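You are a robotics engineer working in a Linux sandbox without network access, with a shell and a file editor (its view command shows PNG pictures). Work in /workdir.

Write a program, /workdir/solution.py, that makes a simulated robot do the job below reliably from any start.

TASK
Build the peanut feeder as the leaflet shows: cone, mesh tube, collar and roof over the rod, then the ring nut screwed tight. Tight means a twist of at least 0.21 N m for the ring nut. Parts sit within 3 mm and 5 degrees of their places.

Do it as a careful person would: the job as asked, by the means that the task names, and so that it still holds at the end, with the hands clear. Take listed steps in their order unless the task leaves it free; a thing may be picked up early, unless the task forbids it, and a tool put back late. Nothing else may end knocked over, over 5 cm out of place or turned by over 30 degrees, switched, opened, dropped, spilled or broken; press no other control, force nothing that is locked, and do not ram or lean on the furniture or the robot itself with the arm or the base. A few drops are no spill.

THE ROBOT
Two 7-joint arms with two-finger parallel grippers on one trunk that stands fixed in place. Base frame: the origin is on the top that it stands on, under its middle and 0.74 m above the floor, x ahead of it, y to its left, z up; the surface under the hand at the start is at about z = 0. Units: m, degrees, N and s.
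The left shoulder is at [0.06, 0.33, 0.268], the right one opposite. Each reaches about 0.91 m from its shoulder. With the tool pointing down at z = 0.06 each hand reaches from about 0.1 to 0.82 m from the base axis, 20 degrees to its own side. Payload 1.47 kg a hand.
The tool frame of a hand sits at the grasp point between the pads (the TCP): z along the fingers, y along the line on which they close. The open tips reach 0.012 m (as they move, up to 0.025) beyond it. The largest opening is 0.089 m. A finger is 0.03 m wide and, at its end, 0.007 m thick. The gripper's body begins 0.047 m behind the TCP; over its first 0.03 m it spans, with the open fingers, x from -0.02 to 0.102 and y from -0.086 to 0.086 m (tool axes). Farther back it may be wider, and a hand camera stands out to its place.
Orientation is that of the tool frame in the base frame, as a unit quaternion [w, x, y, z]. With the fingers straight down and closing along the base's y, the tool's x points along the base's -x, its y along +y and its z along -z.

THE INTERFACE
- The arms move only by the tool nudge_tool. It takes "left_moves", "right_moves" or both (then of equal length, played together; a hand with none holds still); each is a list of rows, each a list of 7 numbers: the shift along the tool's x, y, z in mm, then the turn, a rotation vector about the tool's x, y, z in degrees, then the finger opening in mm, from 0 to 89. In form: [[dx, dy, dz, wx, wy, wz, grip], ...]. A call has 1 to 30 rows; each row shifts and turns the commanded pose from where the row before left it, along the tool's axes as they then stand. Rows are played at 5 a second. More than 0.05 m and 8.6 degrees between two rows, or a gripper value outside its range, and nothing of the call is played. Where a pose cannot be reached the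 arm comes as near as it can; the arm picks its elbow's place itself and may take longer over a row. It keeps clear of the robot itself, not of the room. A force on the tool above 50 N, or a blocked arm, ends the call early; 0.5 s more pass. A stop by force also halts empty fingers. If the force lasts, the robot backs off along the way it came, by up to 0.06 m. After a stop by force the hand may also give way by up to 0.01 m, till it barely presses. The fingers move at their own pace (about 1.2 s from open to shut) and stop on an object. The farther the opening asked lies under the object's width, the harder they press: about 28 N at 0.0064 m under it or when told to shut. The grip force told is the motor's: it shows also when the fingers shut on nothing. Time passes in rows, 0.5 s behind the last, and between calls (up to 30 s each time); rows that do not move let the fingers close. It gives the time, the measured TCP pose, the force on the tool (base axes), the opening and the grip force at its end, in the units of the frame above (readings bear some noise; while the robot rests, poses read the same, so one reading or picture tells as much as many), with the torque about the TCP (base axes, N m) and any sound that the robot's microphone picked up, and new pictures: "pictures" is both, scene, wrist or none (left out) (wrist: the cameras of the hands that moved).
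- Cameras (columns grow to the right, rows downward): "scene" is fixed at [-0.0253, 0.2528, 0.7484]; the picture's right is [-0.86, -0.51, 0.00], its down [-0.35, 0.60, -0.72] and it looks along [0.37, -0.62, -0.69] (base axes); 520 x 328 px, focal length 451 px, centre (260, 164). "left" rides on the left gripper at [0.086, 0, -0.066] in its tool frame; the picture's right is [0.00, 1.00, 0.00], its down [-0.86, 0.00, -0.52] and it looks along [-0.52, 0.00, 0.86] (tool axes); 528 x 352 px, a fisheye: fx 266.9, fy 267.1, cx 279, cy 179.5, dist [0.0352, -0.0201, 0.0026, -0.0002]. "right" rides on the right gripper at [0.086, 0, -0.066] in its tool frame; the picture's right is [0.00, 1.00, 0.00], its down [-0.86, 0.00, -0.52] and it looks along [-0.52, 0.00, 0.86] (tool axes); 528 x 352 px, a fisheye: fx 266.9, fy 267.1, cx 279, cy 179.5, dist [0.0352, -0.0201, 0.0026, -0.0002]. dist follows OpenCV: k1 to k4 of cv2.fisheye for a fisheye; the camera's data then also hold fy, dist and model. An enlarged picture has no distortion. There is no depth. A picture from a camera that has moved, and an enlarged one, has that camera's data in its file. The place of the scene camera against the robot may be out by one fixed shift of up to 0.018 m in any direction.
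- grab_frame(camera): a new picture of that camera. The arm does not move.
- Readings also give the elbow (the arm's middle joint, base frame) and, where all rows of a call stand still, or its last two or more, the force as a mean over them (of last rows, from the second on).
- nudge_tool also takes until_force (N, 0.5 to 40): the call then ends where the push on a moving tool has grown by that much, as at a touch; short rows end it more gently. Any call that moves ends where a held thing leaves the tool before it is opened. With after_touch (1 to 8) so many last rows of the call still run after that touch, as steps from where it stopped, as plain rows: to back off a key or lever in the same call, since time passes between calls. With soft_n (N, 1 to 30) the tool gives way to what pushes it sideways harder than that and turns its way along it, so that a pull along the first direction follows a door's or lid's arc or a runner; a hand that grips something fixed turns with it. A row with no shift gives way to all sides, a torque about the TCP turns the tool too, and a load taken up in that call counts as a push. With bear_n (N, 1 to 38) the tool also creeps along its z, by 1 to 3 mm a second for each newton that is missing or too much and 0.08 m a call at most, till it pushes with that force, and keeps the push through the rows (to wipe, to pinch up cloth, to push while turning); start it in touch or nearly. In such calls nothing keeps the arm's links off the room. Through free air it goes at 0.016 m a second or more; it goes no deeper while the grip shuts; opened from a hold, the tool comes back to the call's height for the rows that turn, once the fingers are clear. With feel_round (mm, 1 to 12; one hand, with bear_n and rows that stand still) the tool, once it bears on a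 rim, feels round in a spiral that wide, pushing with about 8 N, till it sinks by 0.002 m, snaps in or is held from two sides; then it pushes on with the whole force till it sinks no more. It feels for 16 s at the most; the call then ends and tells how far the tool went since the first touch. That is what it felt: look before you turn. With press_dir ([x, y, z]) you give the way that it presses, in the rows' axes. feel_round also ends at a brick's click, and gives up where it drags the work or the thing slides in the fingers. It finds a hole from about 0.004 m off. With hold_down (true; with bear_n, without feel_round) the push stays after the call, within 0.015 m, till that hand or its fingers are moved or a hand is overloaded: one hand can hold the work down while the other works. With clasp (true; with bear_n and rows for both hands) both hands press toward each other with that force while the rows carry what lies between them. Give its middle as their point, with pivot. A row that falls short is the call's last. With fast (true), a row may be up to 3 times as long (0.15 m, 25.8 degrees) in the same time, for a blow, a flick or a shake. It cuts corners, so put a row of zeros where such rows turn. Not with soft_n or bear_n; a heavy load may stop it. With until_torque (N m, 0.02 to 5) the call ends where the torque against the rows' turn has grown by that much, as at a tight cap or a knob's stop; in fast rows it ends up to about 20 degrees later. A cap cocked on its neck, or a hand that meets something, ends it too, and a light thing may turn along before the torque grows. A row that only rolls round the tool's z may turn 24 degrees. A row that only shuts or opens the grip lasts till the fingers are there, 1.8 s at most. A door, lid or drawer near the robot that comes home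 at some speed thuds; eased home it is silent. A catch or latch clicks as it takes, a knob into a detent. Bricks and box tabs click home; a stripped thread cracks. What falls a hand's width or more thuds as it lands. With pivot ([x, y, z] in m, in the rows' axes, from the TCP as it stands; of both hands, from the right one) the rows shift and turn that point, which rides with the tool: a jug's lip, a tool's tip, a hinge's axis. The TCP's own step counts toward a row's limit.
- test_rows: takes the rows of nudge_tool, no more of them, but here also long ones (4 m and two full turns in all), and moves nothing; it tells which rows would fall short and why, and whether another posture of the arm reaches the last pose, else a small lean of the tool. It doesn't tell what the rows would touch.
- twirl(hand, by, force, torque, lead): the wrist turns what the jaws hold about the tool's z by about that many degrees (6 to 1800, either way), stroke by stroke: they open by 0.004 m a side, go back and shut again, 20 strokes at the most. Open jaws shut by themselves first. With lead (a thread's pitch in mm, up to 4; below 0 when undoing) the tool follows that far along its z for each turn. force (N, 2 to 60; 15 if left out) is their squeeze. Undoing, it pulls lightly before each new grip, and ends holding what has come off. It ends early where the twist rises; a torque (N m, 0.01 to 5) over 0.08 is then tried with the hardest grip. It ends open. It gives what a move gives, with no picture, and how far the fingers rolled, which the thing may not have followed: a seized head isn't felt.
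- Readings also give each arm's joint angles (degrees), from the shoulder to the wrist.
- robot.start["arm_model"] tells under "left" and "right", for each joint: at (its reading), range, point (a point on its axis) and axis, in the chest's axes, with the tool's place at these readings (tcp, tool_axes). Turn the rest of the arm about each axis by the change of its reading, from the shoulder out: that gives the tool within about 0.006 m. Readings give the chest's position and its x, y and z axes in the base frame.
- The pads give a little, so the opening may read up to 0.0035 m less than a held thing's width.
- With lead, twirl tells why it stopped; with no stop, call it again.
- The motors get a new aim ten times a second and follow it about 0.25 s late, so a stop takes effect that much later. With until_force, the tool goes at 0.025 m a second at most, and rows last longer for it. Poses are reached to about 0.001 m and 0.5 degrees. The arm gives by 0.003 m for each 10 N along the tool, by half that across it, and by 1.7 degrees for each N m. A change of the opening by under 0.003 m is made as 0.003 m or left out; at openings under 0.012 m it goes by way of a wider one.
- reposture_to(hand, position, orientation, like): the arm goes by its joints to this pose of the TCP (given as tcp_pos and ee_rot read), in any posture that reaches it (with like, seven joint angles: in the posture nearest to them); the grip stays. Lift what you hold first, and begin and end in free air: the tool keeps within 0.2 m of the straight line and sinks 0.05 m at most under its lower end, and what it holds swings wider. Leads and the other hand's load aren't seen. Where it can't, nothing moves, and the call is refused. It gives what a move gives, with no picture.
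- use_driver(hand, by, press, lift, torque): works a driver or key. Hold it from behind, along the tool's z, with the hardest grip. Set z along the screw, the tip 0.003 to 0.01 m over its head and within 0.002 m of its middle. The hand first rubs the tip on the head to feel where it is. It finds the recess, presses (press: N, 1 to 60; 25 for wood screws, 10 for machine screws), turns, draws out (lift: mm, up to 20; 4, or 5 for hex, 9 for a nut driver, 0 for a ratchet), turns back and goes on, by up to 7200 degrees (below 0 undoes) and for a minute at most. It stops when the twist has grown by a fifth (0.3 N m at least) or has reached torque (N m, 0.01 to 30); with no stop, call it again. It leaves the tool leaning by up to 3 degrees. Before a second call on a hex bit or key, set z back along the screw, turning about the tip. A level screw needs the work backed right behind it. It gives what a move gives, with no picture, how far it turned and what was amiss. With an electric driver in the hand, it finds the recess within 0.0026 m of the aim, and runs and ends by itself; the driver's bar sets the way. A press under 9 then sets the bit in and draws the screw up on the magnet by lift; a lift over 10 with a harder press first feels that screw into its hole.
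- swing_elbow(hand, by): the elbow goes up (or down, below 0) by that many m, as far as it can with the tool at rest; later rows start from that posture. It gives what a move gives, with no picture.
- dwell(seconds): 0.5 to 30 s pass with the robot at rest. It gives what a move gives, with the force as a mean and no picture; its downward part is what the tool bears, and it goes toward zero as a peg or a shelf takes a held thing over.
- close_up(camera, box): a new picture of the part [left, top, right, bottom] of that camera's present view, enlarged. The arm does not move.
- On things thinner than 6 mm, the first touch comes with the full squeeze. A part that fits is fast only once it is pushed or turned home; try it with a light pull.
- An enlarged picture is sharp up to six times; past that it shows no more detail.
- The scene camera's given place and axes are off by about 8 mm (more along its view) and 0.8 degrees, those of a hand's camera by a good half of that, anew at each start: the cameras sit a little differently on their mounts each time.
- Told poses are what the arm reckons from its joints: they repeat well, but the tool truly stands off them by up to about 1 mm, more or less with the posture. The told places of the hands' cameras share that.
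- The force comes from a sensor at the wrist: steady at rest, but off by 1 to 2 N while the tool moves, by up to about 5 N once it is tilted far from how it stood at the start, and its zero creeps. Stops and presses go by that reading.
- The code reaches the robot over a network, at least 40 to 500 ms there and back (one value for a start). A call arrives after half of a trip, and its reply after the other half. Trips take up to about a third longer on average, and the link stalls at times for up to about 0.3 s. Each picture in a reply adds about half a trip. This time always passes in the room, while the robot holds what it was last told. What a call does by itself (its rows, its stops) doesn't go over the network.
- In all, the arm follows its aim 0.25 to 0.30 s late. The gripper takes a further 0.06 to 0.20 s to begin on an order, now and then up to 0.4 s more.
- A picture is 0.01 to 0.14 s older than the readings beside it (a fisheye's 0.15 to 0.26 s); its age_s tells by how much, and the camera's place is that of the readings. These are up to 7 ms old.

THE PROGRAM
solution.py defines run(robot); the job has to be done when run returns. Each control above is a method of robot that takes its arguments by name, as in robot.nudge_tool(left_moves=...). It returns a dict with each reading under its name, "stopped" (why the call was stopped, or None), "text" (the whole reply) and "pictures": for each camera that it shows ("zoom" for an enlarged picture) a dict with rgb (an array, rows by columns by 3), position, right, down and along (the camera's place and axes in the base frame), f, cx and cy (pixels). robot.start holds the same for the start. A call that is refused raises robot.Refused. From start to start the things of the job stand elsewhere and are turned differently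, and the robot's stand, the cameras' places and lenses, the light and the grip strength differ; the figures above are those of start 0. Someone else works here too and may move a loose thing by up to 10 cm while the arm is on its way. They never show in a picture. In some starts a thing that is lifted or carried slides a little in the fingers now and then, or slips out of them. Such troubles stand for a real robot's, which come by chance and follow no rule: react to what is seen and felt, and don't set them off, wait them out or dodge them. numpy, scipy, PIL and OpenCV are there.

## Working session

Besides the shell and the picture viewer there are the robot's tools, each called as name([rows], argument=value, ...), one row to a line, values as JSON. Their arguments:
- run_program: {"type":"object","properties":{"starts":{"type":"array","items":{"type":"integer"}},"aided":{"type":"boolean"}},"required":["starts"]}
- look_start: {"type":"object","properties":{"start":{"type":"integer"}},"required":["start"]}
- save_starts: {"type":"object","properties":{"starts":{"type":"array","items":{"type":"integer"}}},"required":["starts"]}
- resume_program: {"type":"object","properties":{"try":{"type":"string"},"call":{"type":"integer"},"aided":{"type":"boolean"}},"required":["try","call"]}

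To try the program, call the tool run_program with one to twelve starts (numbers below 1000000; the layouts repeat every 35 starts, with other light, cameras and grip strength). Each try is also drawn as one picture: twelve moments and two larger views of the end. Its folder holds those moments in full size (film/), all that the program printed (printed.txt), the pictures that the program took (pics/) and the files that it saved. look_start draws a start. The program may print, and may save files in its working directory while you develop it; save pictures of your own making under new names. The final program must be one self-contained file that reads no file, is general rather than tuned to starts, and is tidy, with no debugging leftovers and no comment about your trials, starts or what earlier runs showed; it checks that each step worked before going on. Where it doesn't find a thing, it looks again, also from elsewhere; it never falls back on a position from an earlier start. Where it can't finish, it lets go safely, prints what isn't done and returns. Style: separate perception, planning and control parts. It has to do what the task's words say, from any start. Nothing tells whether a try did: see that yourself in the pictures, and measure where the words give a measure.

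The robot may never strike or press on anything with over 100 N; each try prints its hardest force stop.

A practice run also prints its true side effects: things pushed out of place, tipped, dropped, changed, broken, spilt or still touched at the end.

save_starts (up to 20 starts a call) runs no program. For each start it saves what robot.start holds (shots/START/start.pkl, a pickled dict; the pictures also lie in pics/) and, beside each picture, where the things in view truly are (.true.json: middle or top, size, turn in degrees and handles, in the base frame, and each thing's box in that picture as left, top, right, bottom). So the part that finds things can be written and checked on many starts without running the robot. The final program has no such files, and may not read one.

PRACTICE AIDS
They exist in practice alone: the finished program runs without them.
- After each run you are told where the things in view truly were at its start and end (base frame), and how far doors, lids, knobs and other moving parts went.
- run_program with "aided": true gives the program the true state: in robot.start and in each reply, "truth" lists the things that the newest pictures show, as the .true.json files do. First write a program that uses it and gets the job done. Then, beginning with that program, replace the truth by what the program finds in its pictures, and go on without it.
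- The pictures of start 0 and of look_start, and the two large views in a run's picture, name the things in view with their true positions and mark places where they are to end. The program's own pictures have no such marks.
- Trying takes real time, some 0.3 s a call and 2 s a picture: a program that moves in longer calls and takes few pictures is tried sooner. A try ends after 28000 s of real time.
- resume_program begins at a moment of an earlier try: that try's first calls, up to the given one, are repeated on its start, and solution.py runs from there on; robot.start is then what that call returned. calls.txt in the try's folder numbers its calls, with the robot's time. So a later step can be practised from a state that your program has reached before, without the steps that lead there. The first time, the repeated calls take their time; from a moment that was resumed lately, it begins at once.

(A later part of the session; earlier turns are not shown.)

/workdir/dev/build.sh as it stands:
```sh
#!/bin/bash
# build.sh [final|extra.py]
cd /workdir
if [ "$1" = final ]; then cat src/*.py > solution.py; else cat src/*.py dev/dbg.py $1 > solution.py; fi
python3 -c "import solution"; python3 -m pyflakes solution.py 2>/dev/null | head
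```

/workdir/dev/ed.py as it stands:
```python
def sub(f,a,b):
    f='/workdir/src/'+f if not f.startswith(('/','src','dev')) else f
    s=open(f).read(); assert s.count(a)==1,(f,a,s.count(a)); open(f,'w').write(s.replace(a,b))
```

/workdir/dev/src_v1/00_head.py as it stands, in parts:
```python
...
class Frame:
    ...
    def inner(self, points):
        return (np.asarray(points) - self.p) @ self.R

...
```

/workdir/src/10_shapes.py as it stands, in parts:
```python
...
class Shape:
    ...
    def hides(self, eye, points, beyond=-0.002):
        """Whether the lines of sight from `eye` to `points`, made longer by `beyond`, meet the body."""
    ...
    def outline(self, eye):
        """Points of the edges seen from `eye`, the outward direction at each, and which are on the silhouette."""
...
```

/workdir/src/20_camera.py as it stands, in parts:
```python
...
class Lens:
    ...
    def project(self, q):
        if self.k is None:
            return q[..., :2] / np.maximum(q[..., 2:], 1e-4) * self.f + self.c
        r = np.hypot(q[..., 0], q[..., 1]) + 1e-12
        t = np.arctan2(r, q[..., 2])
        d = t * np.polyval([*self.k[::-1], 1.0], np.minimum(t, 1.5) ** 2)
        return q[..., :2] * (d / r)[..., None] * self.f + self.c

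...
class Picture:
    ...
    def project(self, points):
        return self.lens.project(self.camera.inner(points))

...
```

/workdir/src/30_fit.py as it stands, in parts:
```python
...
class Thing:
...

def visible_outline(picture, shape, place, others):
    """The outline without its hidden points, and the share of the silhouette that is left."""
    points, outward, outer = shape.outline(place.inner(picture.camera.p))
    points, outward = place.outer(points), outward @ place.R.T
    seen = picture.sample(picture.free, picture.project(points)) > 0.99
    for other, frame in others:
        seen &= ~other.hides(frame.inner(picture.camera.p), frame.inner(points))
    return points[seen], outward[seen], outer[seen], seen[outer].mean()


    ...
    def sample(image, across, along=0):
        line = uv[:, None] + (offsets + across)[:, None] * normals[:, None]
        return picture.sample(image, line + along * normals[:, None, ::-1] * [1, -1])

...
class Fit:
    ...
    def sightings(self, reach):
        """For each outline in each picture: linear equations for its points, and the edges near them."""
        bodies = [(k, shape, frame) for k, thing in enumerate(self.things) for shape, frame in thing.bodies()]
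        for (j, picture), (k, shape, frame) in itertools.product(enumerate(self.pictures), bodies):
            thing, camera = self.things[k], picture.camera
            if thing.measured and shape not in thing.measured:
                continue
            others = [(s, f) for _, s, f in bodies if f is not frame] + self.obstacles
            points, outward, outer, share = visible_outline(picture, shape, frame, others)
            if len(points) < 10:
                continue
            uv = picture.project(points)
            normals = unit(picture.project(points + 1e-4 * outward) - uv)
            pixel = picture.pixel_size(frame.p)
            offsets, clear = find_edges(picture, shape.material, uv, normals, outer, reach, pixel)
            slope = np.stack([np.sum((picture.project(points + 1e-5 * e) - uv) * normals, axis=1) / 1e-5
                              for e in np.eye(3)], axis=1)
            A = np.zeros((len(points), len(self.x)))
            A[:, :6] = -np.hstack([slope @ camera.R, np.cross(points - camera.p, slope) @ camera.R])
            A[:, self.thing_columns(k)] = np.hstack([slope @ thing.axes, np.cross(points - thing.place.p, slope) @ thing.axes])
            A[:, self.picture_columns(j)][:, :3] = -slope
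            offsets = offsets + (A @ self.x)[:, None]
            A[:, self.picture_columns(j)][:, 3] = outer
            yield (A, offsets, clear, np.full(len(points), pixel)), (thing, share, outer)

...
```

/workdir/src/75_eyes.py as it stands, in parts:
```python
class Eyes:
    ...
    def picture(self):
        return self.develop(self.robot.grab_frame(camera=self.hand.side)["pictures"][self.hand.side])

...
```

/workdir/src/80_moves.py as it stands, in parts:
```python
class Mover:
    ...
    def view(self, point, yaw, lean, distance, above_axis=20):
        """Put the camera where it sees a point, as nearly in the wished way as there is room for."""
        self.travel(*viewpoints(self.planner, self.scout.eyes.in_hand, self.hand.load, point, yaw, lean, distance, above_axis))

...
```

```bash
cd /workdir && cat src/80_moves.py src/90_job.py; cat dev/dbg.py; cat dev/sh.sh
```

```text
class Mover:
    """The working hand's skills. Each checks its outcome and raises Trouble if that is wrong."""

    def __init__(self, hand, planner, scout):
        self.hand, self.planner, self.scout, self.room = hand, planner, scout, planner.room
        self.picking_lean = 0.0

    def check_hold(self):
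        hand = self.hand
        if hand.held and hand.opening < hand.held.opening - 0.006:
            part, place = hand.held.shape, hand.frame @ hand.held.seat
            self.release()
            raise Slipped(part, place)

    def go(self, pose, **options):
        """A straight move in free air."""
        stopped = self.hand.line(pose, **options)
        self.check_hold()
        if stopped or not self.hand.is_at(pose):
            raise Trouble(f"the hand did not get through ({stopped or 'fell short'})")

    def rise(self):
        """Leave the table or the feeder upward."""
        hand = self.hand
        if hand.pose[2] > hand.load.passing_height(hand.pose[4]) - 0.005:
            return
        centre = hand.frame.outer(hand.held.seat.p if hand.held else [0, 0, 0.02])
        if DISH in self.room.places and np.linalg.norm((centre - self.room.places[DISH].p)[:2]) < 0.04:
            corners = [raised(hand.pose, hand.load.passing_height(hand.pose[4]) - hand.pose[2])]
        else:
            corners = self.planner.way_up(hand.q, hand.pose, hand.load, ())
        hand.follow(hand.steps(corners, shift=0.02))
        self.check_hold()

    def travel(self, stretches, costs, touching=()):
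        """Go to the beginning of the best stretch that can be reached, and return its number."""
        hand, costs = self.hand, costs.copy()
        for _ in range(3):
            self.rise()
            swing, corners, number = self.planner.route(hand.q, hand.pose, stretches, costs, hand.load, touching)
            hand.swing_through(swing)
            stopped = hand.follow(hand.steps(corners))
            self.check_hold()
            if not stopped and hand.is_at(corners[-1]):
                return number
            costs[number] += DETOUR
        raise Trouble("the arm does not get where it should")

    def view(self, point, yaw, lean, distance, above_axis=20):
        """Put the camera where it sees a point, as nearly in the wished way as there is room for."""
        self.travel(*viewpoints(self.planner, self.scout.eyes.in_hand, self.hand.load, point, yaw, lean, distance, above_axis))

    def view_feeder(self, yaw, lean):
        self.view(self.room.places[DISH].outer((self.room.stack[-1][1] / 2) * UP), yaw, lean, 0.33)

    def hover_over(self, part):
        """Go above a part, making sure that it has not been moved meanwhile, and return the grip to use."""
        for _ in range(3):
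            grips, stretches, costs = grip_choices(self.planner, part)
            self.rise()
            self.hand.asked_opening = grips[0].opening
            number = self.travel(stretches, costs, [part])
            before = dict(self.room.places)
            self.scout.look()
            if all(place is before.get(shape) for shape, place in self.room.places.items()):
                break
        return grips[number]

    def pick(self, part):
        """Take a part and lift it; returns the grip used."""
        hand, grip = self.hand, self.hover_over(part)
        hand.asked_opening = grip.opening
        self.go(drawn_back(grip.pose(self.room.places[part]), 0.05), until_force=10)
        if not self.scout.confirm(part, self.room.places[part]):
            raise Lost(part, self.room.places.pop(part))
        place = self.room.places[part]
        pose = grip.pose(place)
        self.go(drawn_back(pose, 0.03))
        if part is NUT and pose[2] < 0.04:
            pose = self.feel_table(pose, grip)
        else:
            self.go(pose, shift=0.005, until_force=8)
        hand.line(pose)
        hand.set_fingers(0)
        del self.room.places[part]
        if abs(hand.opening - grip.width + 0.0005) > 0.003:
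            hand.set_fingers(grip.opening)
            raise Lost(part, place)
        hand.held, self.picking_lean = Load(hand.opening, part, hand.frame.inverse() @ place), grip.lean
        self.rise()
        return grip

    def feel_table(self, pose, grip):
        """Correct the height of a pose at the table by touching it with the open fingers."""
        hand = self.hand
        self.go(raised(pose, 0.004), shift=0.005, until_force=8)
        if not hand.line(raised(pose, -0.005), shift=0.001, until_force=3):
            return pose
        growth = finger_reach(grip.width) - finger_reach(grip.opening)
        return raised(pose, hand.pose[2] - pose[2] + max(growth, 0) * np.cos(np.radians(grip.lean)))

    def lower(self, pose, careful, force):
        """Go straight down, slowly within the `careful` stretch at the end; returns whether it met something."""
        hand, stopped = self.hand, None
        if hand.pose[2] > pose[2] + careful + 0.002:
            stopped = hand.line(raised(pose, careful), shift=0.005, until_force=force)
        stopped = stopped or hand.line(pose, shift=0.0015, until_force=force)
        self.check_hold()
        return bool(stopped)

    def release(self):
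        hand = self.hand
        hand.set_fingers(min(hand.opening + RELEASE, 0.089))
        hand.held = None

    def lay_aside(self):
        """Set the held part down in a clearing, lying as it did before."""
        hand, part = self.hand, self.hand.held.shape
        stretches, costs = layings(self.planner, hand.held, self.picking_lean)
        pose = stretches[self.travel(stretches, costs), -1]
        self.lower(raised(pose, -0.004), 0.012, 3)
        place = hand.frame @ hand.held.seat
        self.release()
        tilt = min(part.rests, key=lambda rest: abs(rest - place.tilt))
        self.room.places[part] = part.lying(tilt, bearing(place.R[:, 2]) + 90).shifted(place.outer(part.middle) * [1, 1, 0])
        self.rise()

    def thread(self):
        """Bring the held part down over the rod, and let go of it on its seat."""
        hand, part = self.hand, self.hand.held.shape
        stretches, costs = threadings(self.planner, hand.held)
        self.view_feeder(*((stretches[np.argmin(costs), 0, 3], hand.held.upright_lean) if part is not NUT else (hand.pose[3], 0)))
        self.scout.look()
        if not self.scout.confirm(DISH, self.room.places[DISH]):
            raise Lost(DISH, self.room.places.pop(DISH))
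        stretches, costs = threadings(self.planner, hand.held)
        self.travel(stretches, costs, [DISH])

        self.go(self.over_rod(ROD.height + 0.03))
        for _ in range(3):
            lean = hand.held.upright_lean
            self.scout.measure_over_rod()
            if abs(hand.held.upright_lean - lean) > 10:
                raise Trouble(f"the {part.name} has swung round in the fingers")
            gap = self.lower_to_seat()
            if abs(gap) < (0.002 if part is NUT else 0.003):
                self.release()
                return
            self.go(raised(hand.pose, 0.02))
        raise Trouble(f"the {part.name} stops {1000 * gap:+.1f} mm from its seat")

    def over_rod(self, height):
        """The pose that holds the part upright on the rod's axis, with its foot at this height."""
        hand, top = self.hand, self.room.places[DISH].outer(ROD.height * UP)
        return pose_with(hand.held.seat.p, top + (height - ROD.height) * UP, hand.pose[3], hand.held.upright_lean)

    def lower_to_seat(self):
        """Line the held part up with the rod and lower it till it rests; returns how far above its seat that is."""
        hand, part = self.hand, self.hand.held.shape
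        start = self.over_rod(min(hand.frame.outer(hand.held.seat.p)[2], ROD.height + 0.006))
        self.go(start)
        hand.line(start)
        force, end = 4 if part is NUT else 7, self.over_rod(part.seat - 0.005)
        tip = self.over_rod(ROD.height - 0.012)
        met = end[2] < tip[2] < start[2] and part is not TUBE and self.lower(tip, 0.02, force)
        if not met:
            self.lower(end, 0.024 if part is TUBE else 0.013, force)
        return hand.pose[2] - self.over_rod(part.seat)[2]

    def screw(self, ring):
        """Run the nut down in quarter turns and tighten it; returns the twist reached.

        The fingers take its ring by the faces and by the rim in turn; only the faces bear the last twist.
        """
        hand, base = self.hand, self.room.places[DISH].p[2]
        hand.asked_opening = CLEAR_OF_RING
        self.travel(*strokes(self.planner), [DISH])
        last = hand.pose[3] - STROKE
        quarters, rest = divmod(bearing(ring.R[:, 0]) - last, STROKE)
        yaw, by_faces, snug = last + rest, quarters % 2 == 0, False
        feeder, height = Frame(ring.p * [1, 1, 0] + base * UP), ring.p[2] - base
        self.go(screwing_pose(feeder, yaw, height + 0.04))
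        for _ in range(int(THREAD_LENGTH / THREAD_PITCH + 3) * 4):
            self.go(screwing_pose(feeder, yaw, height), shift=0.01, until_force=8)
            idle_force, idle_twist = hand.force, hand.torque[2]
            hand.set_fingers(0)
            if abs(hand.opening - (NUT_THICKNESS if by_faces else NUT.width)) > 0.003:
                hand.set_fingers(CLEAR_OF_RING)
                raise Trouble("the fingers missed the nut's ring")
            if not (by_faces and snug):
                stopped = hand.roll(yaw - last, 12, bear_n=5, **({"until_torque": 0.08} if by_faces else {}))
                snug |= bool(stopped) or hand.torque[2] - idle_twist > 0.07
            twist = self.tighten(last, idle_force, idle_twist) if by_faces and snug else 0.0
            hand.set_fingers(CLEAR_OF_RING)
            if twist >= TIGHT_TWIST:
                return twist
            height = max(height - (yaw - hand.pose[3]) / 360 * THREAD_PITCH, NUT.seat - THREAD_LENGTH)
            yaw = hand.pose[3]
            if yaw < last + 10:
                yaw, by_faces = yaw + STROKE, not by_faces
                hand.roll(-STROKE, 23)
        raise Trouble("the nut does not get tight")

    def tighten(self, last_yaw, idle_force, idle_twist):
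        """Turn the nut while pressing on it, so that the dish cannot spin along; returns the twist reached.

        The hand gives way sideways, so as not to drag the feeder.
        """
        hand, press, twists = self.hand, PRESS, [0.0, 0.0]

        def bear(force, angle=0.0):
            hand.roll(angle, 2, shift=3e-4 * (hand.force - idle_force) * [1, 1, 0], bear_n=force)

        for force in (0.4 * press, 0.7 * press, press):
            bear(force)
        while min(twists[-2:]) < TIGHT_TWIST and hand.pose[3] > last_yaw - 10 and len(twists) < 30:
            bear(press, 3 if twists[-1] < TIGHT_TWIST else 1)
            twists.append(hand.torque[2] - idle_twist)
            if twists[-1] > 0.15:
                press = min(press + 1.5, 36)
        for force in (0.5 * press, 2):
            bear(force)
        return min(twists[-2:])


# ----------------------------------------------------------------------------------------------
# The job
# ----------------------------------------------------------------------------------------------

class Job:
    ATTEMPTS = 8

    def __init__(self, robot):
        self.robot = robot
        self.hand = Hand(robot, "right", ArmModel(robot.start, "right"))
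        self.eyes = Eyes(robot, self.hand)
        self.room = Room(right_edge([self.eyes.first]), 0.6, [Leaflet(Frame(np.array([0.41, 0, 0])), 2.0)])
        self.scout = Scout(self.eyes, self.room)
        self.mover = Mover(self.hand, Planner(self.hand.arm, self.room), self.scout)
        self.last_seen, self.failures = {}, 0

    def azimuth(self, point):
        return bearing(point - self.hand.arm.foot)

    def park_left_arm(self):
        left = Hand(self.robot, "left", ArmModel(self.robot.start, "left"))
        left.follow(left.steps([raised(left.pose, max(LEFT_PARKED[2] - 0.03 - left.pose[2], 0)), LEFT_PARKED]))

    def survey(self):
        """Look over the table for its bounds, the leaflets and the parts, and correct the camera's mount."""
        self.hand.asked_opening = IDLE_OPENING
        wall, pictures = self.room.right_wall, []
        for x, y, yaw in ((0.26, wall + 0.13, -90), (0.4, wall / 2 + 0.03, 0), (0.28, 0.0, 90)):
            self.mover.view(np.array([x, y, 0]), yaw, -31, 0.47, above_axis=5)
            pictures.append(self.scout.look())
        self.map_room(pictures)
        self.persist(self.calibrate, "measure the dish")
        for picture in pictures:
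            picture.camera = picture.told @ self.eyes.mount
        self.map_room(pictures)

    def map_room(self, pictures):
        room = self.room
        room.bare = bare_table(pictures)
        room.right_wall, room.front_wall = right_edge(pictures) or room.right_wall, front_edge(room.bare)
        room.leaflets = find_leaflets(pictures, room.front_wall)

    def calibrate(self):
        self.find(DISH)
        close_ups = []
        for side, lean in ((90, -30), (0, 0), (-90, 25)):
            self.mover.view_feeder(self.azimuth(self.room.places[DISH].p) + side, lean)
            if not self.scout.confirm(DISH, self.room.places[DISH], 0.014):
                raise Lost(DISH, self.room.places.pop(DISH))
            close_ups.append(self.scout.close_ups[DISH])
        if not self.scout.calibrate(close_ups):
            raise Trouble("the views of the dish do not agree")

    def find(self, shape):
        """Look for a thing where it last was and then all over the table, unless its place is known."""
        points = [np.array([x, y, 0]) for x in (0.18, 0.42) for y in np.linspace(self.room.right_wall + 0.12, 0.08, 4)]
        if shape in self.last_seen:
            last = self.last_seen[shape] * [1, 1, 0]
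            points = [last] + sorted(points, key=lambda point: np.linalg.norm(point - last))
        for side, point in itertools.product((0, 80), points):
            if shape in self.room.places:
                return
            try:
                self.mover.view(point, self.azimuth(point) + side, -15, 0.38)
                self.scout.look(tilts=None)
            except NoWay:
                continue
        if shape not in self.room.places:
            raise GiveUp(f"the {shape.name} is nowhere to be seen")

    def persist(self, step, purpose):
        """Repeat a step till it reports no trouble."""
        for self.failures in range(self.ATTEMPTS):
            try:
                return step()
            except Trouble as trouble:
                print(f"Trying again to {purpose}: {trouble}.")
                if isinstance(trouble, Lost):
                    self.last_seen[trouble.shape] = trouble.place.p
        raise GiveUp(f"could not {purpose}")

    def fetch(self, part):
        """Get a part into the hand, in a grip with which it can go over the rod."""
        for _ in range(3):
            self.find(part)
            grip = self.mover.pick(part)
            if not grip.endwise and threadings(self.mover.planner, self.hand.held)[1].min() < DETOUR:
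                return
            self.mover.lay_aside()
        raise Trouble(f"no grip on the {part.name} reaches the rod")

    def inspect(self, part, height):
        """Look at a part on the feeder; returns its place if it sits right."""
        self.find(DISH)
        self.mover.view_feeder(self.hand.pose[3], 10 if part is NUT else -5)
        place = self.scout.measure_on_feeder(part, height)
        if place is None:
            raise Lost(part, self.room.places[DISH])
        x, y, z = self.room.places[DISH].inner(place.p)
        if np.hypot(x, y) > 0.003 or not -0.006 < z - height < 0.004 or place.tilt > 5:
            self.room.places[part] = place
            raise Trouble(f"the {part.name} sits askew")
        return place

    def add(self, part):
        """Put a part on the feeder and see that it sits right."""
        self.find(DISH)
        if self.hand.held and self.failures % 2 == 0:
            self.mover.lay_aside()
        if not self.hand.held:
            self.fetch(part)
        try:
            self.mover.thread()
        except Slipped as slip:
            if DISH not in self.room.places or np.linalg.norm((slip.place.p - self.room.places[DISH].p)[:2]) > 0.02:
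                raise
        return self.inspect(part, part.seat)

    def tighten(self):
        """Screw the nut down and see that it has gone all the way; returns the twist reached."""
        ring = self.inspect(NUT, NUT.seat - THREAD_LENGTH / 2)
        twist = self.mover.screw(ring)
        self.inspect(NUT, NUT.seat - THREAD_LENGTH)
        return twist

    def work(self, to_do):
        self.park_left_arm()
        self.survey()
        for part in PARTS:
            self.find(part)
        for part in PARTS:
            self.persist(lambda: self.add(part), to_do[0])
            self.room.stack.append((part, part.seat))
            to_do.pop(0)
        twist = self.persist(self.tighten, to_do[0])
        to_do.pop(0)
        print(f"The feeder is built; the nut was tightened with {twist:.2f} N m.")

    def leave(self):
        """Put down whatever is held and take the hand clear."""
        try:
            if self.hand.held:
                self.mover.lay_aside()
            self.mover.rise()
            self.hand.line(raised(self.hand.pose, 0.05))
        except (Trouble, self.robot.Refused) as trouble:
            print(f"The hand could not leave as planned: {trouble}.")


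def run(robot):
    job = Job(robot)
    to_do = [f"put on the {part.name}" for part in PARTS] + ["tighten the nut"]
    try:
        job.work(to_do)
    except (GiveUp, Trouble, robot.Refused) as reason:
        print(f"Stopped: {reason}. Not done: {', '.join(to_do)}.")
    job.leave()


# ---------------- dev wrapper: logs calls, fits and plans to files
import pickle, time, os, traceback, sys
np.set_printoptions(precision=4,suppress=True,linewidth=200)
_NAMES={'feeder dish':DISH,'feeder cone':CONE,'mesh tube':TUBE,'tube collar':COLLAR,'feeder roof':ROOF,'ring nut':NUT}
_L=dict(log=[],txt=[],truth={},fits=[],t0=time.process_time())
def _say(*a): _L['txt'].append('[%d] '%(len(_L['log'])-1)+' '.join(str(x) for x in a))
def _mm(v): return np.round(1000*np.array(v),1).tolist()
class _Logged:
    def __init__(s,robot): s._r=robot; s.start=robot.start; s.Refused=robot.Refused; _L['log'].append(('start',{},robot.start))
    def __getattr__(s,name):
        def call(**kw):
            r=getattr(s._r,name)(**kw); _L['log'].append((name,kw,r))
            if r.get('truth'): _L['truth']={_NAMES[t['name']]:t for t in r['truth'] if t['name'] in _NAMES}
            if 'right_tcp_pos' in r and name not in('grab_frame','close_up'):
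                f=sys._getframe(1); who=[]
                while f and len(who)<3:
                    if f.f_code.co_name not in('send','follow','line','w','call'): who.append(f.f_code.co_name)
                    f=f.f_back
                rows=kw.get('right_moves') or kw.get('left_moves') or []
                snd=[l[:80] for l in r['text'].split('\n') if 'sound' in l.lower() or 'heard' in l.lower()]
                _say('  ',name[:5],'<'.join(who),len(rows),{k:v for k,v in kw.items() if k in('until_force','bear_n','until_torque','feel_round')} or '','t',r['time'],'p',_mm(r['right_tcp_pos']),'F',r['right_contact_force'],'Tz',r['right_ft_torque'][2],'w',_mm(r['right_grip_width']),(r['stopped'] or '')[:150],snd or '')
            return r
        return call
def _terr(shape,place):
    t=_L['truth'].get(shape)
    if not t: return ''
    c=place.outer((0.079 if shape is DISH else .0195 if shape is NUT else shape.height/2)*UP)
    return 'err %s tilt %.1f/%s'%(_mm(c-t['centre']),place.tilt,t['tilt'])+(' yaw %.0f/%s'%(bearing(place.R[:,0]),t['yaw']) if shape is NUT else '')
def _wrap(cls,name,after):
    f=getattr(cls,name)
    def w(s,*a,**k):
        r=f(s,*a,**k); after(s,r,*a,**k); return r
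    setattr(cls,name,w)
_f0=Eyes.fit
def _fit(s,things,pictures,reach,obstacles=()):
    who=sys._getframe(1).f_code.co_name; F=lambda f:(f.p.copy(),f.R.copy())
    rec=dict(idx=len(_L['log'])-1,who=who,things=[([(a.name,h) for a,h in t.layers],F(t.place),t.doubt,t.axes,t.measured and [m.name for m in t.measured]) for t in things],
      pics=[(p._idx,np.packbits(p.free>.5)) for p in pictures],reach=reach,obs=[(a.name,F(f)) for a,f in obstacles],mount=F(s.mount),cert=s.certainty,wood=s.wood)
    r=_f0(s,things,pictures,reach,obstacles); rec['out']=[(F(t.place),t.match) for t in things]; _L['fits'].append(rec)
    for t in things if who not in('<lambda>',) else ():
        sh,pl=t.bodies()[0]; _say('fit',who,sh.name,_mm(pl.p),'match %.2f'%t.match,_terr(sh,pl))
    if who=='calibrate' and len(pictures)>1: _say('mount',_mm(r.new_mount.p),Rotation.from_matrix(r.new_mount.R).as_rotvec(degrees=True).round(2),'sd',(np.sqrt(np.diag(np.linalg.inv(r.new_certainty)))*np.repeat([1000,57.3],3)).round(2))
    return r
Eyes.fit=_fit
_wrap(Eyes,'develop',lambda s,r,*a:setattr(r,'_idx',len(_L['log'])-1))
def _route(s,r,q,start,stretches,costs,load,touching=()):
    sw,c,n=r; q2,sl=s.play(sw[-1] if len(sw) else q,np.vstack([start,c])[None],load); _L['q']=q2[0]
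    _say('route to',(c[-1]*[1000,1000,1000,1,1]).round().tolist(),'cost %.1f min %.1f slack %.0f'%(costs[n],costs.min(),1000*sl[0]),'SWING' if len(sw) else '','cpu %.0f'%(time.process_time()-_L['t0']))
_wrap(Planner,'route',_route)
_wrap(Mover,'travel',lambda s,r,*a,**k:_say('arrived; joint miss %.0f'%np.degrees(np.abs(s.hand.q-_L['q']).max()),np.degrees(s.hand.q).round()))
_wrap(Job,'map_room',lambda s,r,*a:_say('room',round(s.room.right_wall,3),round(s.room.front_wall,3),[(l.foot.p[:2].round(3).tolist(),round(bearing(l.foot.R[:,0]))) for l in s.room.leaflets]))
_print=print
def print(*a): _say('PRINT',*a); _print(*a)
_run=run
def run(robot):
    try: _run(_Logged(robot))
    except Exception: _say(traceback.format_exc()); _print(traceback.format_exc()[-400:])
    finally:
        _say('cpu %.0f'%(time.process_time()-_L['t0']))
        pickle.dump(_L['log'],open('log.pkl','wb')); pickle.dump(_L['fits'],open('fits.pkl','wb')); open('dbg.txt','w').write('\n'.join(_L['txt'])+'\n')
#!/bin/bash
# sh.sh RUN from to : compact dbg
d=$(ls -d /workdir/runs/$1* | tail -1)
awk -F'[][]' -v a=${2:-0} -v b=${3:-9999} '($2+0>=a && $2+0<=b) || $0 !~ /^\[/' $d/dbg.txt | grep -v -E "arrived; joint miss [0-3] |nudge travel.*w [0-9.]+ +$" | sed -E "s/ +/ /g; s/'until_force': /uf/; s/stopped in row ([0-9]+) \(right hand\): /STOP\1 /; s/<<lambda>//; s/nudge //; s/, /,/g; s/the force on the tool changed by as much as asked.*/touch/" | cut -c1-${4:-170}
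```

```bash
cd /workdir/dev && cat ed.py && python3 - <<'E'
from ed import sub
sub('30_fit.py','''def visible_outline(picture, shape, place, others):
    """The outline without its hidden points, and the share of the silhouette that is left."""
    points, outward, outer = shape.outline(place.inner(picture.camera.p))
    points, outward = place.outer(points), outward @ place.R.T
    seen = picture.sample(picture.free, picture.project(points)) > 0.99
    for other, frame in others:
        seen &= ~other.hides(frame.inner(picture.camera.p), frame.inner(points))
    return points[seen], outward[seen], outer[seen], seen[outer].mean()
''','''def visible_outline(picture, shape, place, fellows, others):
    """The outline without its hidden points, and how much of the silhouette that the `fellows` leave is in view."""
    points, outward, outer = shape.outline(place.inner(picture.camera.p))
    points, outward = place.outer(points), outward @ place.R.T

    def uncovered(bodies):
        hidden = [body.hides(frame.inner(picture.camera.p), frame.inner(points)) for body, frame in bodies]
        return ~np.any(hidden + [np.zeros(len(points), bool)], axis=0)

    bare = uncovered(fellows)
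    seen = bare & uncovered(others) & (picture.sample(picture.free, picture.project(points)) > 0.99)
    return points[seen], outward[seen], outer[seen], np.sum(seen & outer) / max(np.sum(bare & outer), 1)
''')
sub('30_fit.py','''            others = [(s, f) for _, s, f in bodies if f is not frame] + self.obstacles
            points, outward, outer, share = visible_outline(picture, shape, frame, others)
''','''            fellows = [(s, f) for i, s, f in bodies if i == k and f is not frame]
            others = [(s, f) for i, s, f in bodies if i != k] + self.obstacles
            points, outward, outer, share = visible_outline(picture, shape, frame, fellows, others)
''')
E
cd /workdir && bash dev/build.sh && export OMP_NUM_THREADS=1 OPENBLAS_NUM_THREADS=1 && python3 dev/bench.py 020 "who=='measure_over_rod'" | tail -20
```

```text
def sub(f,a,b):
    f='/workdir/src/'+f if not f.startswith(('/','src','dev')) else f
    s=open(f).read(); assert s.count(a)==1,(f,a,s.count(a)); open(f,'w').write(s.replace(a,b))
42 measure_over cone m 0.88(0.94) e [0.8, -0.1, 0.5] t 0.6 | 0.2s
42 measure_over cone m 0.88(0.95) e [1.0, 0.0, 0.6] t 0.6 | dish m 0.58(0.00) e [0.4, -0.0, -0.4] t 0.1 | 0.3s
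66 measure_over mesh tube m 0.40(0.64) e [1.2, -0.4, 7.8] t -1.8 | 0.3s
66 measure_over mesh tube m 0.42(0.68) e [1.4, -0.3, 6.6] t -1.1 | dish m 0.66(0.82) e [0.5, 0.1, -0.3] t 0.1 | 0.6s
79 measure_over mesh tube m 0.43(0.78) e [2.0, 0.1, 7.4] t -0.5 | 0.4s
79 measure_over mesh tube m 0.44(0.77) e [1.6, 0.3, 6.4] t -0.5 | dish m 0.66(0.84) e [1.4, -0.1, -0.4] t 0.0 | 0.6s
91 measure_over mesh tube m 0.40(0.68) e [1.3, 0.0, 7.5] t 0.1 | 0.3s
91 measure_over mesh tube m 0.53(0.68) e [1.1, -0.1, -0.5] t 0.2 | dish m 0.73(0.90) e [1.1, -0.1, -0.4] t 0.1 | 0.5s
103 measure_over mesh tube m 0.59(0.70) e [1.3, -0.0, 0.1] t 0.5 | 0.3s
103 measure_over mesh tube m 0.58(0.69) e [2.1, -0.1, -0.6] t 0.9 | dish m 0.64(0.84) e [-0.3, -0.8, -0.2] t 0.3 | 0.5s
115 measure_over mesh tube m 0.49(0.78) e [0.8, -0.2, -0.8] t 1.4 | 0.3s
115 measure_over mesh tube m 0.52(0.75) e [0.5, -0.2, -1.1] t 0.2 | dish m 0.71(0.92) e [1.4, 0.1, -0.4] t 0.1 | 0.5s
139 measure_over collar m 0.52(0.53) e [-0.2, -0.4, 0.3] t 2.2 | 0.1s
139 measure_over collar m 0.52(0.52) e [-0.0, -0.3, 0.3] t 2.3 | dish m 0.82(0.99) e [0.0, 0.4, -0.1] t 0.0 | 0.4s
176 measure_over roof m 0.77(0.76) e [0.2, 0.4, -0.6] t 0.1 | 0.1s
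176 measure_over roof m 0.78(0.76) e [0.3, 0.6, -0.5] t 0.1 | dish m 0.68(0.91) e [0.9, 0.9, -0.2] t 0.0 | 0.3s
202 measure_over ring nut m 0.81(0.99) e [1.0, -0.0, -0.2] t 0.5 | 0.1s
202 measure_over ring nut m 0.81(0.99) e [1.1, 0.1, -0.3] t 0.6 | dish m 0.75(0.00) e [1.0, 0.6, 0.0] t 0.1 | 0.6s
```

run_program(starts=[0,2,4,5], aided=true)

```text
start 0: the program ran to its end; ended at 537 s after 281 calls; force stops 0; side effects: none; picture: runs/022_start0/film.png
truly, at the start (base frame, m): feeder dish middle [0.183, -0.13, 0.079], turned 11.0 degrees; feeder cone middle [0.331, -0.283, 0.017], turned 124.0 degrees; mesh tube middle [0.38, -0.13, 0.055], turned 133.0 degrees; tube collar middle [0.25, -0.485, 0.012], turned 93.0 degrees; feeder roof middle [0.381, -0.498, 0.018], turned -177.0 degrees; ring nut middle [0.372, -0.394, 0.007], turned 63.0 degrees; peanut feeder leaflet middle [0.628, -0.221, 0.133], turned -95.0 degrees; bending jig leaflet middle [0.639, 0.35, 0.133], turned -90.0 degrees
truly, at the end (base frame, m): feeder dish middle [0.184, -0.131, 0.079], turned -62.0 degrees; feeder cone middle [0.183, -0.131, 0.021], turned 100.0 degrees; mesh tube middle [0.183, -0.131, 0.059], turned -75.0 degrees; tube collar middle [0.184, -0.131, 0.118], turned 58.0 degrees; feeder roof middle [0.184, -0.131, 0.132], turned 19.0 degrees; ring nut middle [0.184, -0.131, 0.17], turned 162.0 degrees; bending pin middle [0.315, 0.458, 0.028], turned -90.0 degrees; brass roller middle [0.385, 0.486, 0.028], turned -90.0 degrees; bending pin middle [0.315, 0.508, 0.028], turned -90.0 degrees; brass roller middle [0.45, 0.486, 0.028], turned -90.0 degrees; bending jig leaflet middle [0.639, 0.35, 0.133], turned -90.0 degrees; wire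 guide middle [0.36, 0.605, 0.025], turned -90.0 degrees; stop block middle [0.3, 0.605, 0.025], turned -90.0 degrees; bow former middle [0.435, 0.61, 0.028], turned -90.0 degrees
Trying again to put on the mesh tube: the mesh tube is not where it was.
The feeder is built; the nut was tightened with 0.33 N m.

start 2: the program ran to its end; ended at 555 s after 271 calls; force stops 0; side effects: none; picture: runs/022_start2/film.png
truly, at the start (base frame, m): feeder dish middle [0.409, -0.332, 0.079], turned 97.0 degrees; feeder cone middle [0.297, -0.199, 0.017], turned -137.0 degrees; mesh tube middle [0.206, -0.047, 0.055], turned 81.0 degrees; tube collar middle [0.217, -0.297, 0.012], turned 4.0 degrees; feeder roof middle [0.439, -0.589, 0.018], turned -175.0 degrees; ring nut middle [0.253, -0.564, 0.007], turned -139.0 degrees
truly, at the end (base frame, m): feeder dish middle [0.408, -0.333, 0.079], turned 85.0 degrees; feeder cone middle [0.408, -0.333, 0.021], turned 39.0 degrees; mesh tube middle [0.408, -0.333, 0.059], turned -52.0 degrees; tube collar middle [0.408, -0.333, 0.118], turned -160.0 degrees; feeder roof middle [0.408, -0.333, 0.132], turned -68.0 degrees; ring nut middle [0.408, -0.333, 0.17], turned 116.0 degrees; peanut feeder leaflet middle [0.635, -0.379, 0.133], turned -90.0 degrees; bending pin middle [0.315, 0.408, 0.028], turned -90.0 degrees; brass roller middle [0.385, 0.436, 0.028], turned -90.0 degrees; bending pin middle [0.315, 0.458, 0.028], turned -90.0 degrees; brass roller middle [0.45, 0.436, 0.028], turned -90.0 degrees; bending jig leaflet middle [0.639, 0.3, 0.133], turned -90.0 degrees; wire guide middle [0.36, 0.555, 0.025], turned -90.0 degrees; stop block middle [0.3, 0.555, 0.025], turned -90.0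 degrees; bow former middle [0.435, 0.56, 0.028], turned -90.0 degrees
Trying again to put on the cone: the cone is not where it was.
Trying again to tighten the nut: no safe way for the arm.
Trying again to tighten the nut: no safe way for the arm.
Trying again to tighten the nut: no safe way for the arm.
Trying again to tighten the nut: no safe way for the arm.
Trying again to tighten the nut: no safe way for the arm.
Trying again to tighten the nut: no safe way for the arm.
Trying again to tighten the nut: no safe way for the arm.
Trying again to tighten the nut: no safe way for the arm.
Stopped: could not tighten the nut. Not done: tighten the nut.

start 4: the program ran to its end; ended at 145 s after 73 calls; force stops 0; side effects: none; picture: runs/022_start4/film.png
truly, at the start (base frame, m): feeder dish middle [0.329, -0.457, 0.079], turned -88.0 degrees; feeder cone middle [0.436, -0.278, 0.017], turned -81.0 degrees; mesh tube middle [0.307, -0.207, 0.055], turned -144.0 degrees; tube collar middle [0.197, -0.447, 0.012], turned -144.0 degrees; feeder roof middle [0.227, -0.604, 0.018], turned 180.0 degrees; ring nut middle [0.369, -0.575, 0.007], turned 72.0 degrees; bending jig leaflet middle [0.589, 0.25, 0.133], turned -90.0 degrees; peanut feeder leaflet middle [0.597, -0.314, 0.133], turned -90.0 degrees
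truly, at the end (base frame, m): feeder dish middle [0.329, -0.457, 0.079], turned -88.0 degrees; feeder cone middle [0.02, -0.584, 0.014], turned 104.0 degrees; mesh tube middle [0.307, -0.207, 0.055], turned -144.0 degrees; tube collar middle [0.197, -0.447, 0.012], turned -144.0 degrees; feeder roof middle [0.227, -0.604, 0.018], turned 180.0 degrees; ring nut middle [0.369, -0.575, 0.007], turned 72.0 degrees; brass roller middle [0.335, 0.386, 0.028], turned -90.0 degrees; brass roller middle [0.4, 0.386, 0.028], turned -90.0 degrees; bending pin middle [0.265, 0.358, 0.028], turned -90.0 degrees; bending pin middle [0.265, 0.408, 0.028], turned -90.0 degrees; bending jig leaflet middle [0.589, 0.25, 0.133], turned -90.0 degrees; wire guide middle [0.31, 0.505, 0.025], turned -90.0 degrees; bow former middle [0.385, 0.51, 0.028], turned -90.0 degrees; stop block middle [0.25, 0.505, 0.025], turned -90.0 degrees
Trying again to put on the cone: the cone does not show in the hand as it should.
Trying again to put on the cone: the cone does not show in the hand as it should.
Trying again to put on the cone: the cone slipped out of the fingers.
Stopped: it found no way there; nothing moved. Not done: put on the cone, put on the mesh tube, put on the collar, put on the roof, put on the ring nut, tighten the nut.

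start 5: the program ran to its end; ended at 501 s after 270 calls; force stops 0; side effects: none; picture: runs/022_start5/film.png
truly, at the start (base frame, m): feeder dish middle [0.4, -0.401, 0.079], turned 31.0 degrees; feeder cone middle [0.25, -0.169, 0.017], turned 20.0 degrees; mesh tube middle [0.417, -0.234, 0.055], turned -126.0 degrees; tube collar middle [0.423, -0.606, 0.012], turned -113.0 degrees; feeder roof middle [0.196, -0.392, 0.018], turned 31.0 degrees; ring nut middle [0.286, -0.668, 0.007], turned -117.0 degrees; peanut feeder leaflet middle [0.64, -0.291, 0.133], turned -89.0 degrees; bending jig leaflet middle [0.639, 0.25, 0.133], turned -90.0 degrees
truly, at the end (base frame, m): feeder dish middle [0.399, -0.405, 0.079], turned -30.0 degrees; feeder cone middle [0.399, -0.405, 0.021], turned 108.0 degrees; mesh tube middle [0.399, -0.405, 0.059], turned 143.0 degrees; tube collar middle [0.399, -0.405, 0.118], turned 20.0 degrees; feeder roof middle [0.398, -0.405, 0.132], turned -150.0 degrees; ring nut middle [0.399, -0.405, 0.17], turned -101.0 degrees; peanut feeder leaflet middle [0.64, -0.291, 0.133], turned -89.0 degrees; bending pin middle [0.315, 0.358, 0.028], turned -90.0 degrees; brass roller middle [0.385, 0.386, 0.028], turned -90.0 degrees; bending pin middle [0.315, 0.408, 0.028], turned -90.0 degrees; brass roller middle [0.45, 0.386, 0.028], turned -90.0 degrees; wire guide middle [0.36, 0.505, 0.025], turned -90.0 degrees; stop block middle [0.3, 0.505, 0.025], turned -90.0 degrees; bow former middle [0.435, 0.51, 0.028], turned -90.0 degrees; bending jig leaflet middle [0.639, 0.25, 0.133], turned -90.0 degrees
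Trying again to tighten the nut: no safe way for the arm.
Trying again to tighten the nut: no safe way for the arm.
Trying again to tighten the nut: no safe way for the arm.
Trying again to tighten the nut: no safe way for the arm.
Trying again to tighten the nut: no safe way for the arm.
Trying again to tighten the nut: no safe way for the arm.
Trying again to tighten the nut: no safe way for the arm.
Trying again to tighten the nut: no safe way for the arm.
Stopped: could not tighten the nut. Not done: tighten the nut.
```

```bash
cd /workdir && bash dev/sh.sh 022_start4 20 80 200; ls runs/022_start4 runs/022_start4/pics | head -60
```

```text
[21] fit confirm dish [330.8,-461.7,0.3] match 0.75 err [1.8,-4.5,0.3] tilt 0.1/0
[21] fit calibrate dish [330.6,-460.8,0.5] match 0.72 err [1.6,-3.7,0.5] tilt 0.1/0
[21] mount [2.6,-4.0,4.4] [-0.01 -0.42 0.66] sd [0.39 0.62 0.49 0.1 0.09 0.12]
[21] fit calibrate roof [230.8,-606.0,0.7] match 0.92 
[21] fit calibrate ring nut [354.7,-570.8,11.9] match 0.62 err [3.7,-1.7,0.2] tilt 104.0/104 yaw 72/72.0
[21] fit calibrate dish [330.9,-460.5,0.4] match 0.74 err [1.9,-3.5,0.4] tilt 0.0/0
[21] fit calibrate cone [437.9,-275.1,0.3] match 0.91 err [1.9,2.9,-0.2] tilt 0.0/0
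[21] fit calibrate mesh tube [308.8,-203.5,0.7] match 0.58 err [1.6,3.4,0.7] tilt 0.2/0
[21] room -0.748 0.7 [([0.495,-0.315],1),([0.49,0.265],1)]
[21] route to [210.0,-538.0,298.0,-108.0,-15.0] cost 0.8 min 0.8 slack 54 cpu 11
[24] fit confirm collar [200.3,-449.0,0.3] match 0.33 err [3.3,-2.0,0.3] tilt 0.1/0
[24] route to [94.0,-347.0,348.0,-27.0,-15.0] cost 0.4 min 0.4 slack 40 cpu 12
[25] route to [91.0,-345.0,398.0,-27.0,-15.0] cost 0.8 min 0.8 slack 44 cpu 12
[28] fit confirm collar [199.5,-445.9,0.6] match 0.93 err [2.5,1.2,0.6] tilt 0.2/0
[28] route to [406.0,-393.0,197.0,-105.0,35.0] cost 0.1 min 0.1 slack 66 cpu 16
[31] go<pick<fetch 5 {uf10} t 65.6 p [427.0,-316.2,83.8] F [0.1,0.0,-0.2] Tz 0.01 w 37.9 
[32] fit confirm cone [438.9,-282.2,0.1] match 0.77 err [2.9,-4.2,-0.4] tilt 0.1/0
[33] go<pick<fetch 1 t 66.9 p [430.9,-312.8,67.1] F [0.1,0.0,-0.2] Tz 0.0 w 37.9 
[34] go<pick<fetch 7 {uf8} t 69.0 p [434.9,-295.7,42.2] F [0.1,-0.1,-0.3] Tz 0.01 w 37.9 
[35] pick<fetch<add 1 t 69.8 p [435.5,-296.9,42.5] F [-0.1,-0.1,-0.3] Tz 0.0 w 37.9 
[36] set_fingers<pick<fetch 1 t 71.2 p [435.5,-296.9,42.5] F [0.1,-0.2,0.1] Tz 0.02 w 16.8 
[37] rise<pick<fetch 11 t 74.3 p [436.5,-297.1,227.8] F [0.2,0.0,-0.4] Tz 0.01 w 16.8 
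[37] route to [310.0,-540.0,251.0,-105.0,23.0] cost 0.8 min 0.8 slack 50 cpu 18
[40] fit confirm dish [331.8,-460.0,0.5] match 0.74 err [2.7,-3.1,0.5] tilt 0.1/0
[40] route to [329.0,-475.0,228.0,-105.0,35.0] cost 0.0 min 0.0 slack 43 cpu 20
[42] go<thread<add 1 t 84.2 p [328.9,-474.9,230.4] F [0.2,-0.2,-0.5] Tz 0.02 w 16.8 
[43] fit measure_over_rod cone [331.5,-464.0,188.1] match 0.40 err [-0.9,-5.7,-0.5] tilt 5.1/1
[43] fit measure_over_rod dish [331.3,-460.1,-0.0] match 0.66 err [2.1,-3.5,-0.0] tilt 0.3/0
[44] go<lower_to_seat<thread 1 t 86.8 p [326.2,-475.7,206.0] F [0.0,0.0,-0.6] Tz 0.0 w 16.4 
[45] lower_to_seat<thread<add 1 t 87.8 p [327.8,-474.8,204.6] F [0.2,-0.1,-0.6] Tz 0.02 w 16.4 
[46] lower<lower_to_seat<thread 12 {uf7} t 90.0 p [327.7,-475.2,198.4] F [-0.4,-0.1,0.5] Tz 0.03 w 16.4 STOP8 the force on the tool changed by as much as was asked; the commanded pose now lies on the 
[47] go<thread<add 1 t 90.8 p [328.0,-475.5,217.8] F [0.0,-0.2,-0.7] Tz 0.0 w 16.4 
[48] PRINT Trying again to put on the cone: the cone does not show in the hand as it should.
[49] rise<travel<view 1 t 95.6 p [327.8,-475.2,226.9] F [0.2,0.1,-0.6] Tz 0.02 w 16.4 
[49] route to [272.0,-546.0,243.0,-125.0,28.0] cost 1.2 min 1.2 slack 42 cpu 26
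[52] fit confirm dish [330.6,-460.8,0.3] match 0.74 err [1.4,-4.1,0.3] tilt 0.3/0
[52] route to [327.0,-475.0,227.0,-105.0,40.0] cost 0.0 min 0.0 slack 42 cpu 28
[54] go<thread<add 1 t 103.5 p [326.8,-476.2,229.1] F [0.0,0.0,-0.5] Tz 0.01 w 16.4 
[55] PRINT Trying again to put on the cone: the cone does not show in the hand as it should.
[55] route to [2.0,-593.0,228.0,-15.0,35.0] cost 0.0 min 0.0 slack 44 cpu 34
[57] travel<lay_aside<add 10 t 119.8 p [2.2,-592.6,227.4] F [0.4,0.2,-0.4] Tz 0.03 w 0.0 STOP10 the held thing left the tool; the commanded pose is now the measured one ['heard: thud']
[58] set_fingers<release<check_hold 1 t 121.1 p [2.2,-592.9,227.5] F [0.4,0.3,-0.2] Tz 0.04 w 16.0 
[58] PRINT Trying again to put on the cone: the cone slipped out of the fingers.
[58] route to [16.0,-499.0,298.0,-105.0,-15.0] cost 0.0 min 0.0 slack 30 SWING cpu 35
[59] repos swing_through<travel<view 0 t 123.0 p [2.3,-593.1,227.3] F [0.4,0.5,-0.3] Tz 0.05 w 16.0 
[60] repos swing_through<travel<view 0 t 124.1 p [2.2,-593.0,227.6] F [0.3,0.3,-0.3] Tz 0.04 w 16.0 
[61] repos swing_through<travel<view 0 t 125.2 p [2.2,-593.1,227.6] F [0.3,0.3,-0.3] Tz 0.04 w 16.0 
[64] fit confirm cone [24.5,-582.4,0.0] match 0.18 err [4.5,1.6,2.5] tilt 0.0/113
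[64] route to [169.0,-599.0,311.0,-68.0,-3.0] cost 0.8 min 0.8 slack 37 cpu 36
[67] fit confirm cone [11.4,-582.2,0.0] match 0.10 err [-8.6,1.8,2.5] tilt 0.0/113
[67] route to [94.0,-347.0,348.0,-27.0,-15.0] cost 0.4 min 0.4 slack 25 SWING cpu 37
[68] repos swing_through<travel<view 0 t 136.9 p [169.9,-598.5,311.1] F [0.1,0.0,-0.1] Tz 0.02 w 16.0 
[69] arrived; joint miss 7 [-48. -98. -2. 146. 4. 119. -19.]
[71] fit confirm cone [14.2,-583.6,0.0] match 0.03 err [-5.8,0.4,2.5] tilt 0.0/113
[71] route to [348.0,-567.0,298.0,-40.0,-15.0] cost 0.0 min 0.0 slack 38 SWING cpu 39
[71] PRINT Stopped: it found no way there; nothing moved. Not done: put on the cone,put on the mesh tube,put on the collar,put on the roof,put on the ring nut,tighten the nut.
[72] leave<run<run 2 t 144.5 p [93.8,-347.8,398.3] F [0.2,-0.1,-0.1] Tz 0.0 w 16.0 
[72] cpu 39
runs/022_start4:
calls.txt
dbg.txt
film
film.png
fits.pkl
log.pkl
pics
printed.txt
solution.py

runs/022_start4/pics:
000_left.json
000_left.png
000_right.json
000_right.png
000_scene.json
000_scene.png
004_right.json
004_right.png
005_zoom.json
005_zoom.png
006_zoom.json
006_zoom.png
007_zoom.json
007_zoom.png
010_right.json
010_right.png
011_zoom.json
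011_zoom.png
012_zoom.json
012_zoom.png
013_zoom.json
013_zoom.png
016_right.json
016_right.png
017_zoom.json
017_zoom.png
018_zoom.json
018_zoom.png
021_zoom.json
021_zoom.png
023_zoom.json
023_zoom.png
026_zoom.json
026_zoom.png
029_right.json
029_right.png
030_zoom.json
030_zoom.png
034_right.json
034_right.png
035_zoom.json
035_zoom.png
038_right.json
038_right.png
041_zoom.json
041_zoom.png
050_right.json
050_right.png
```

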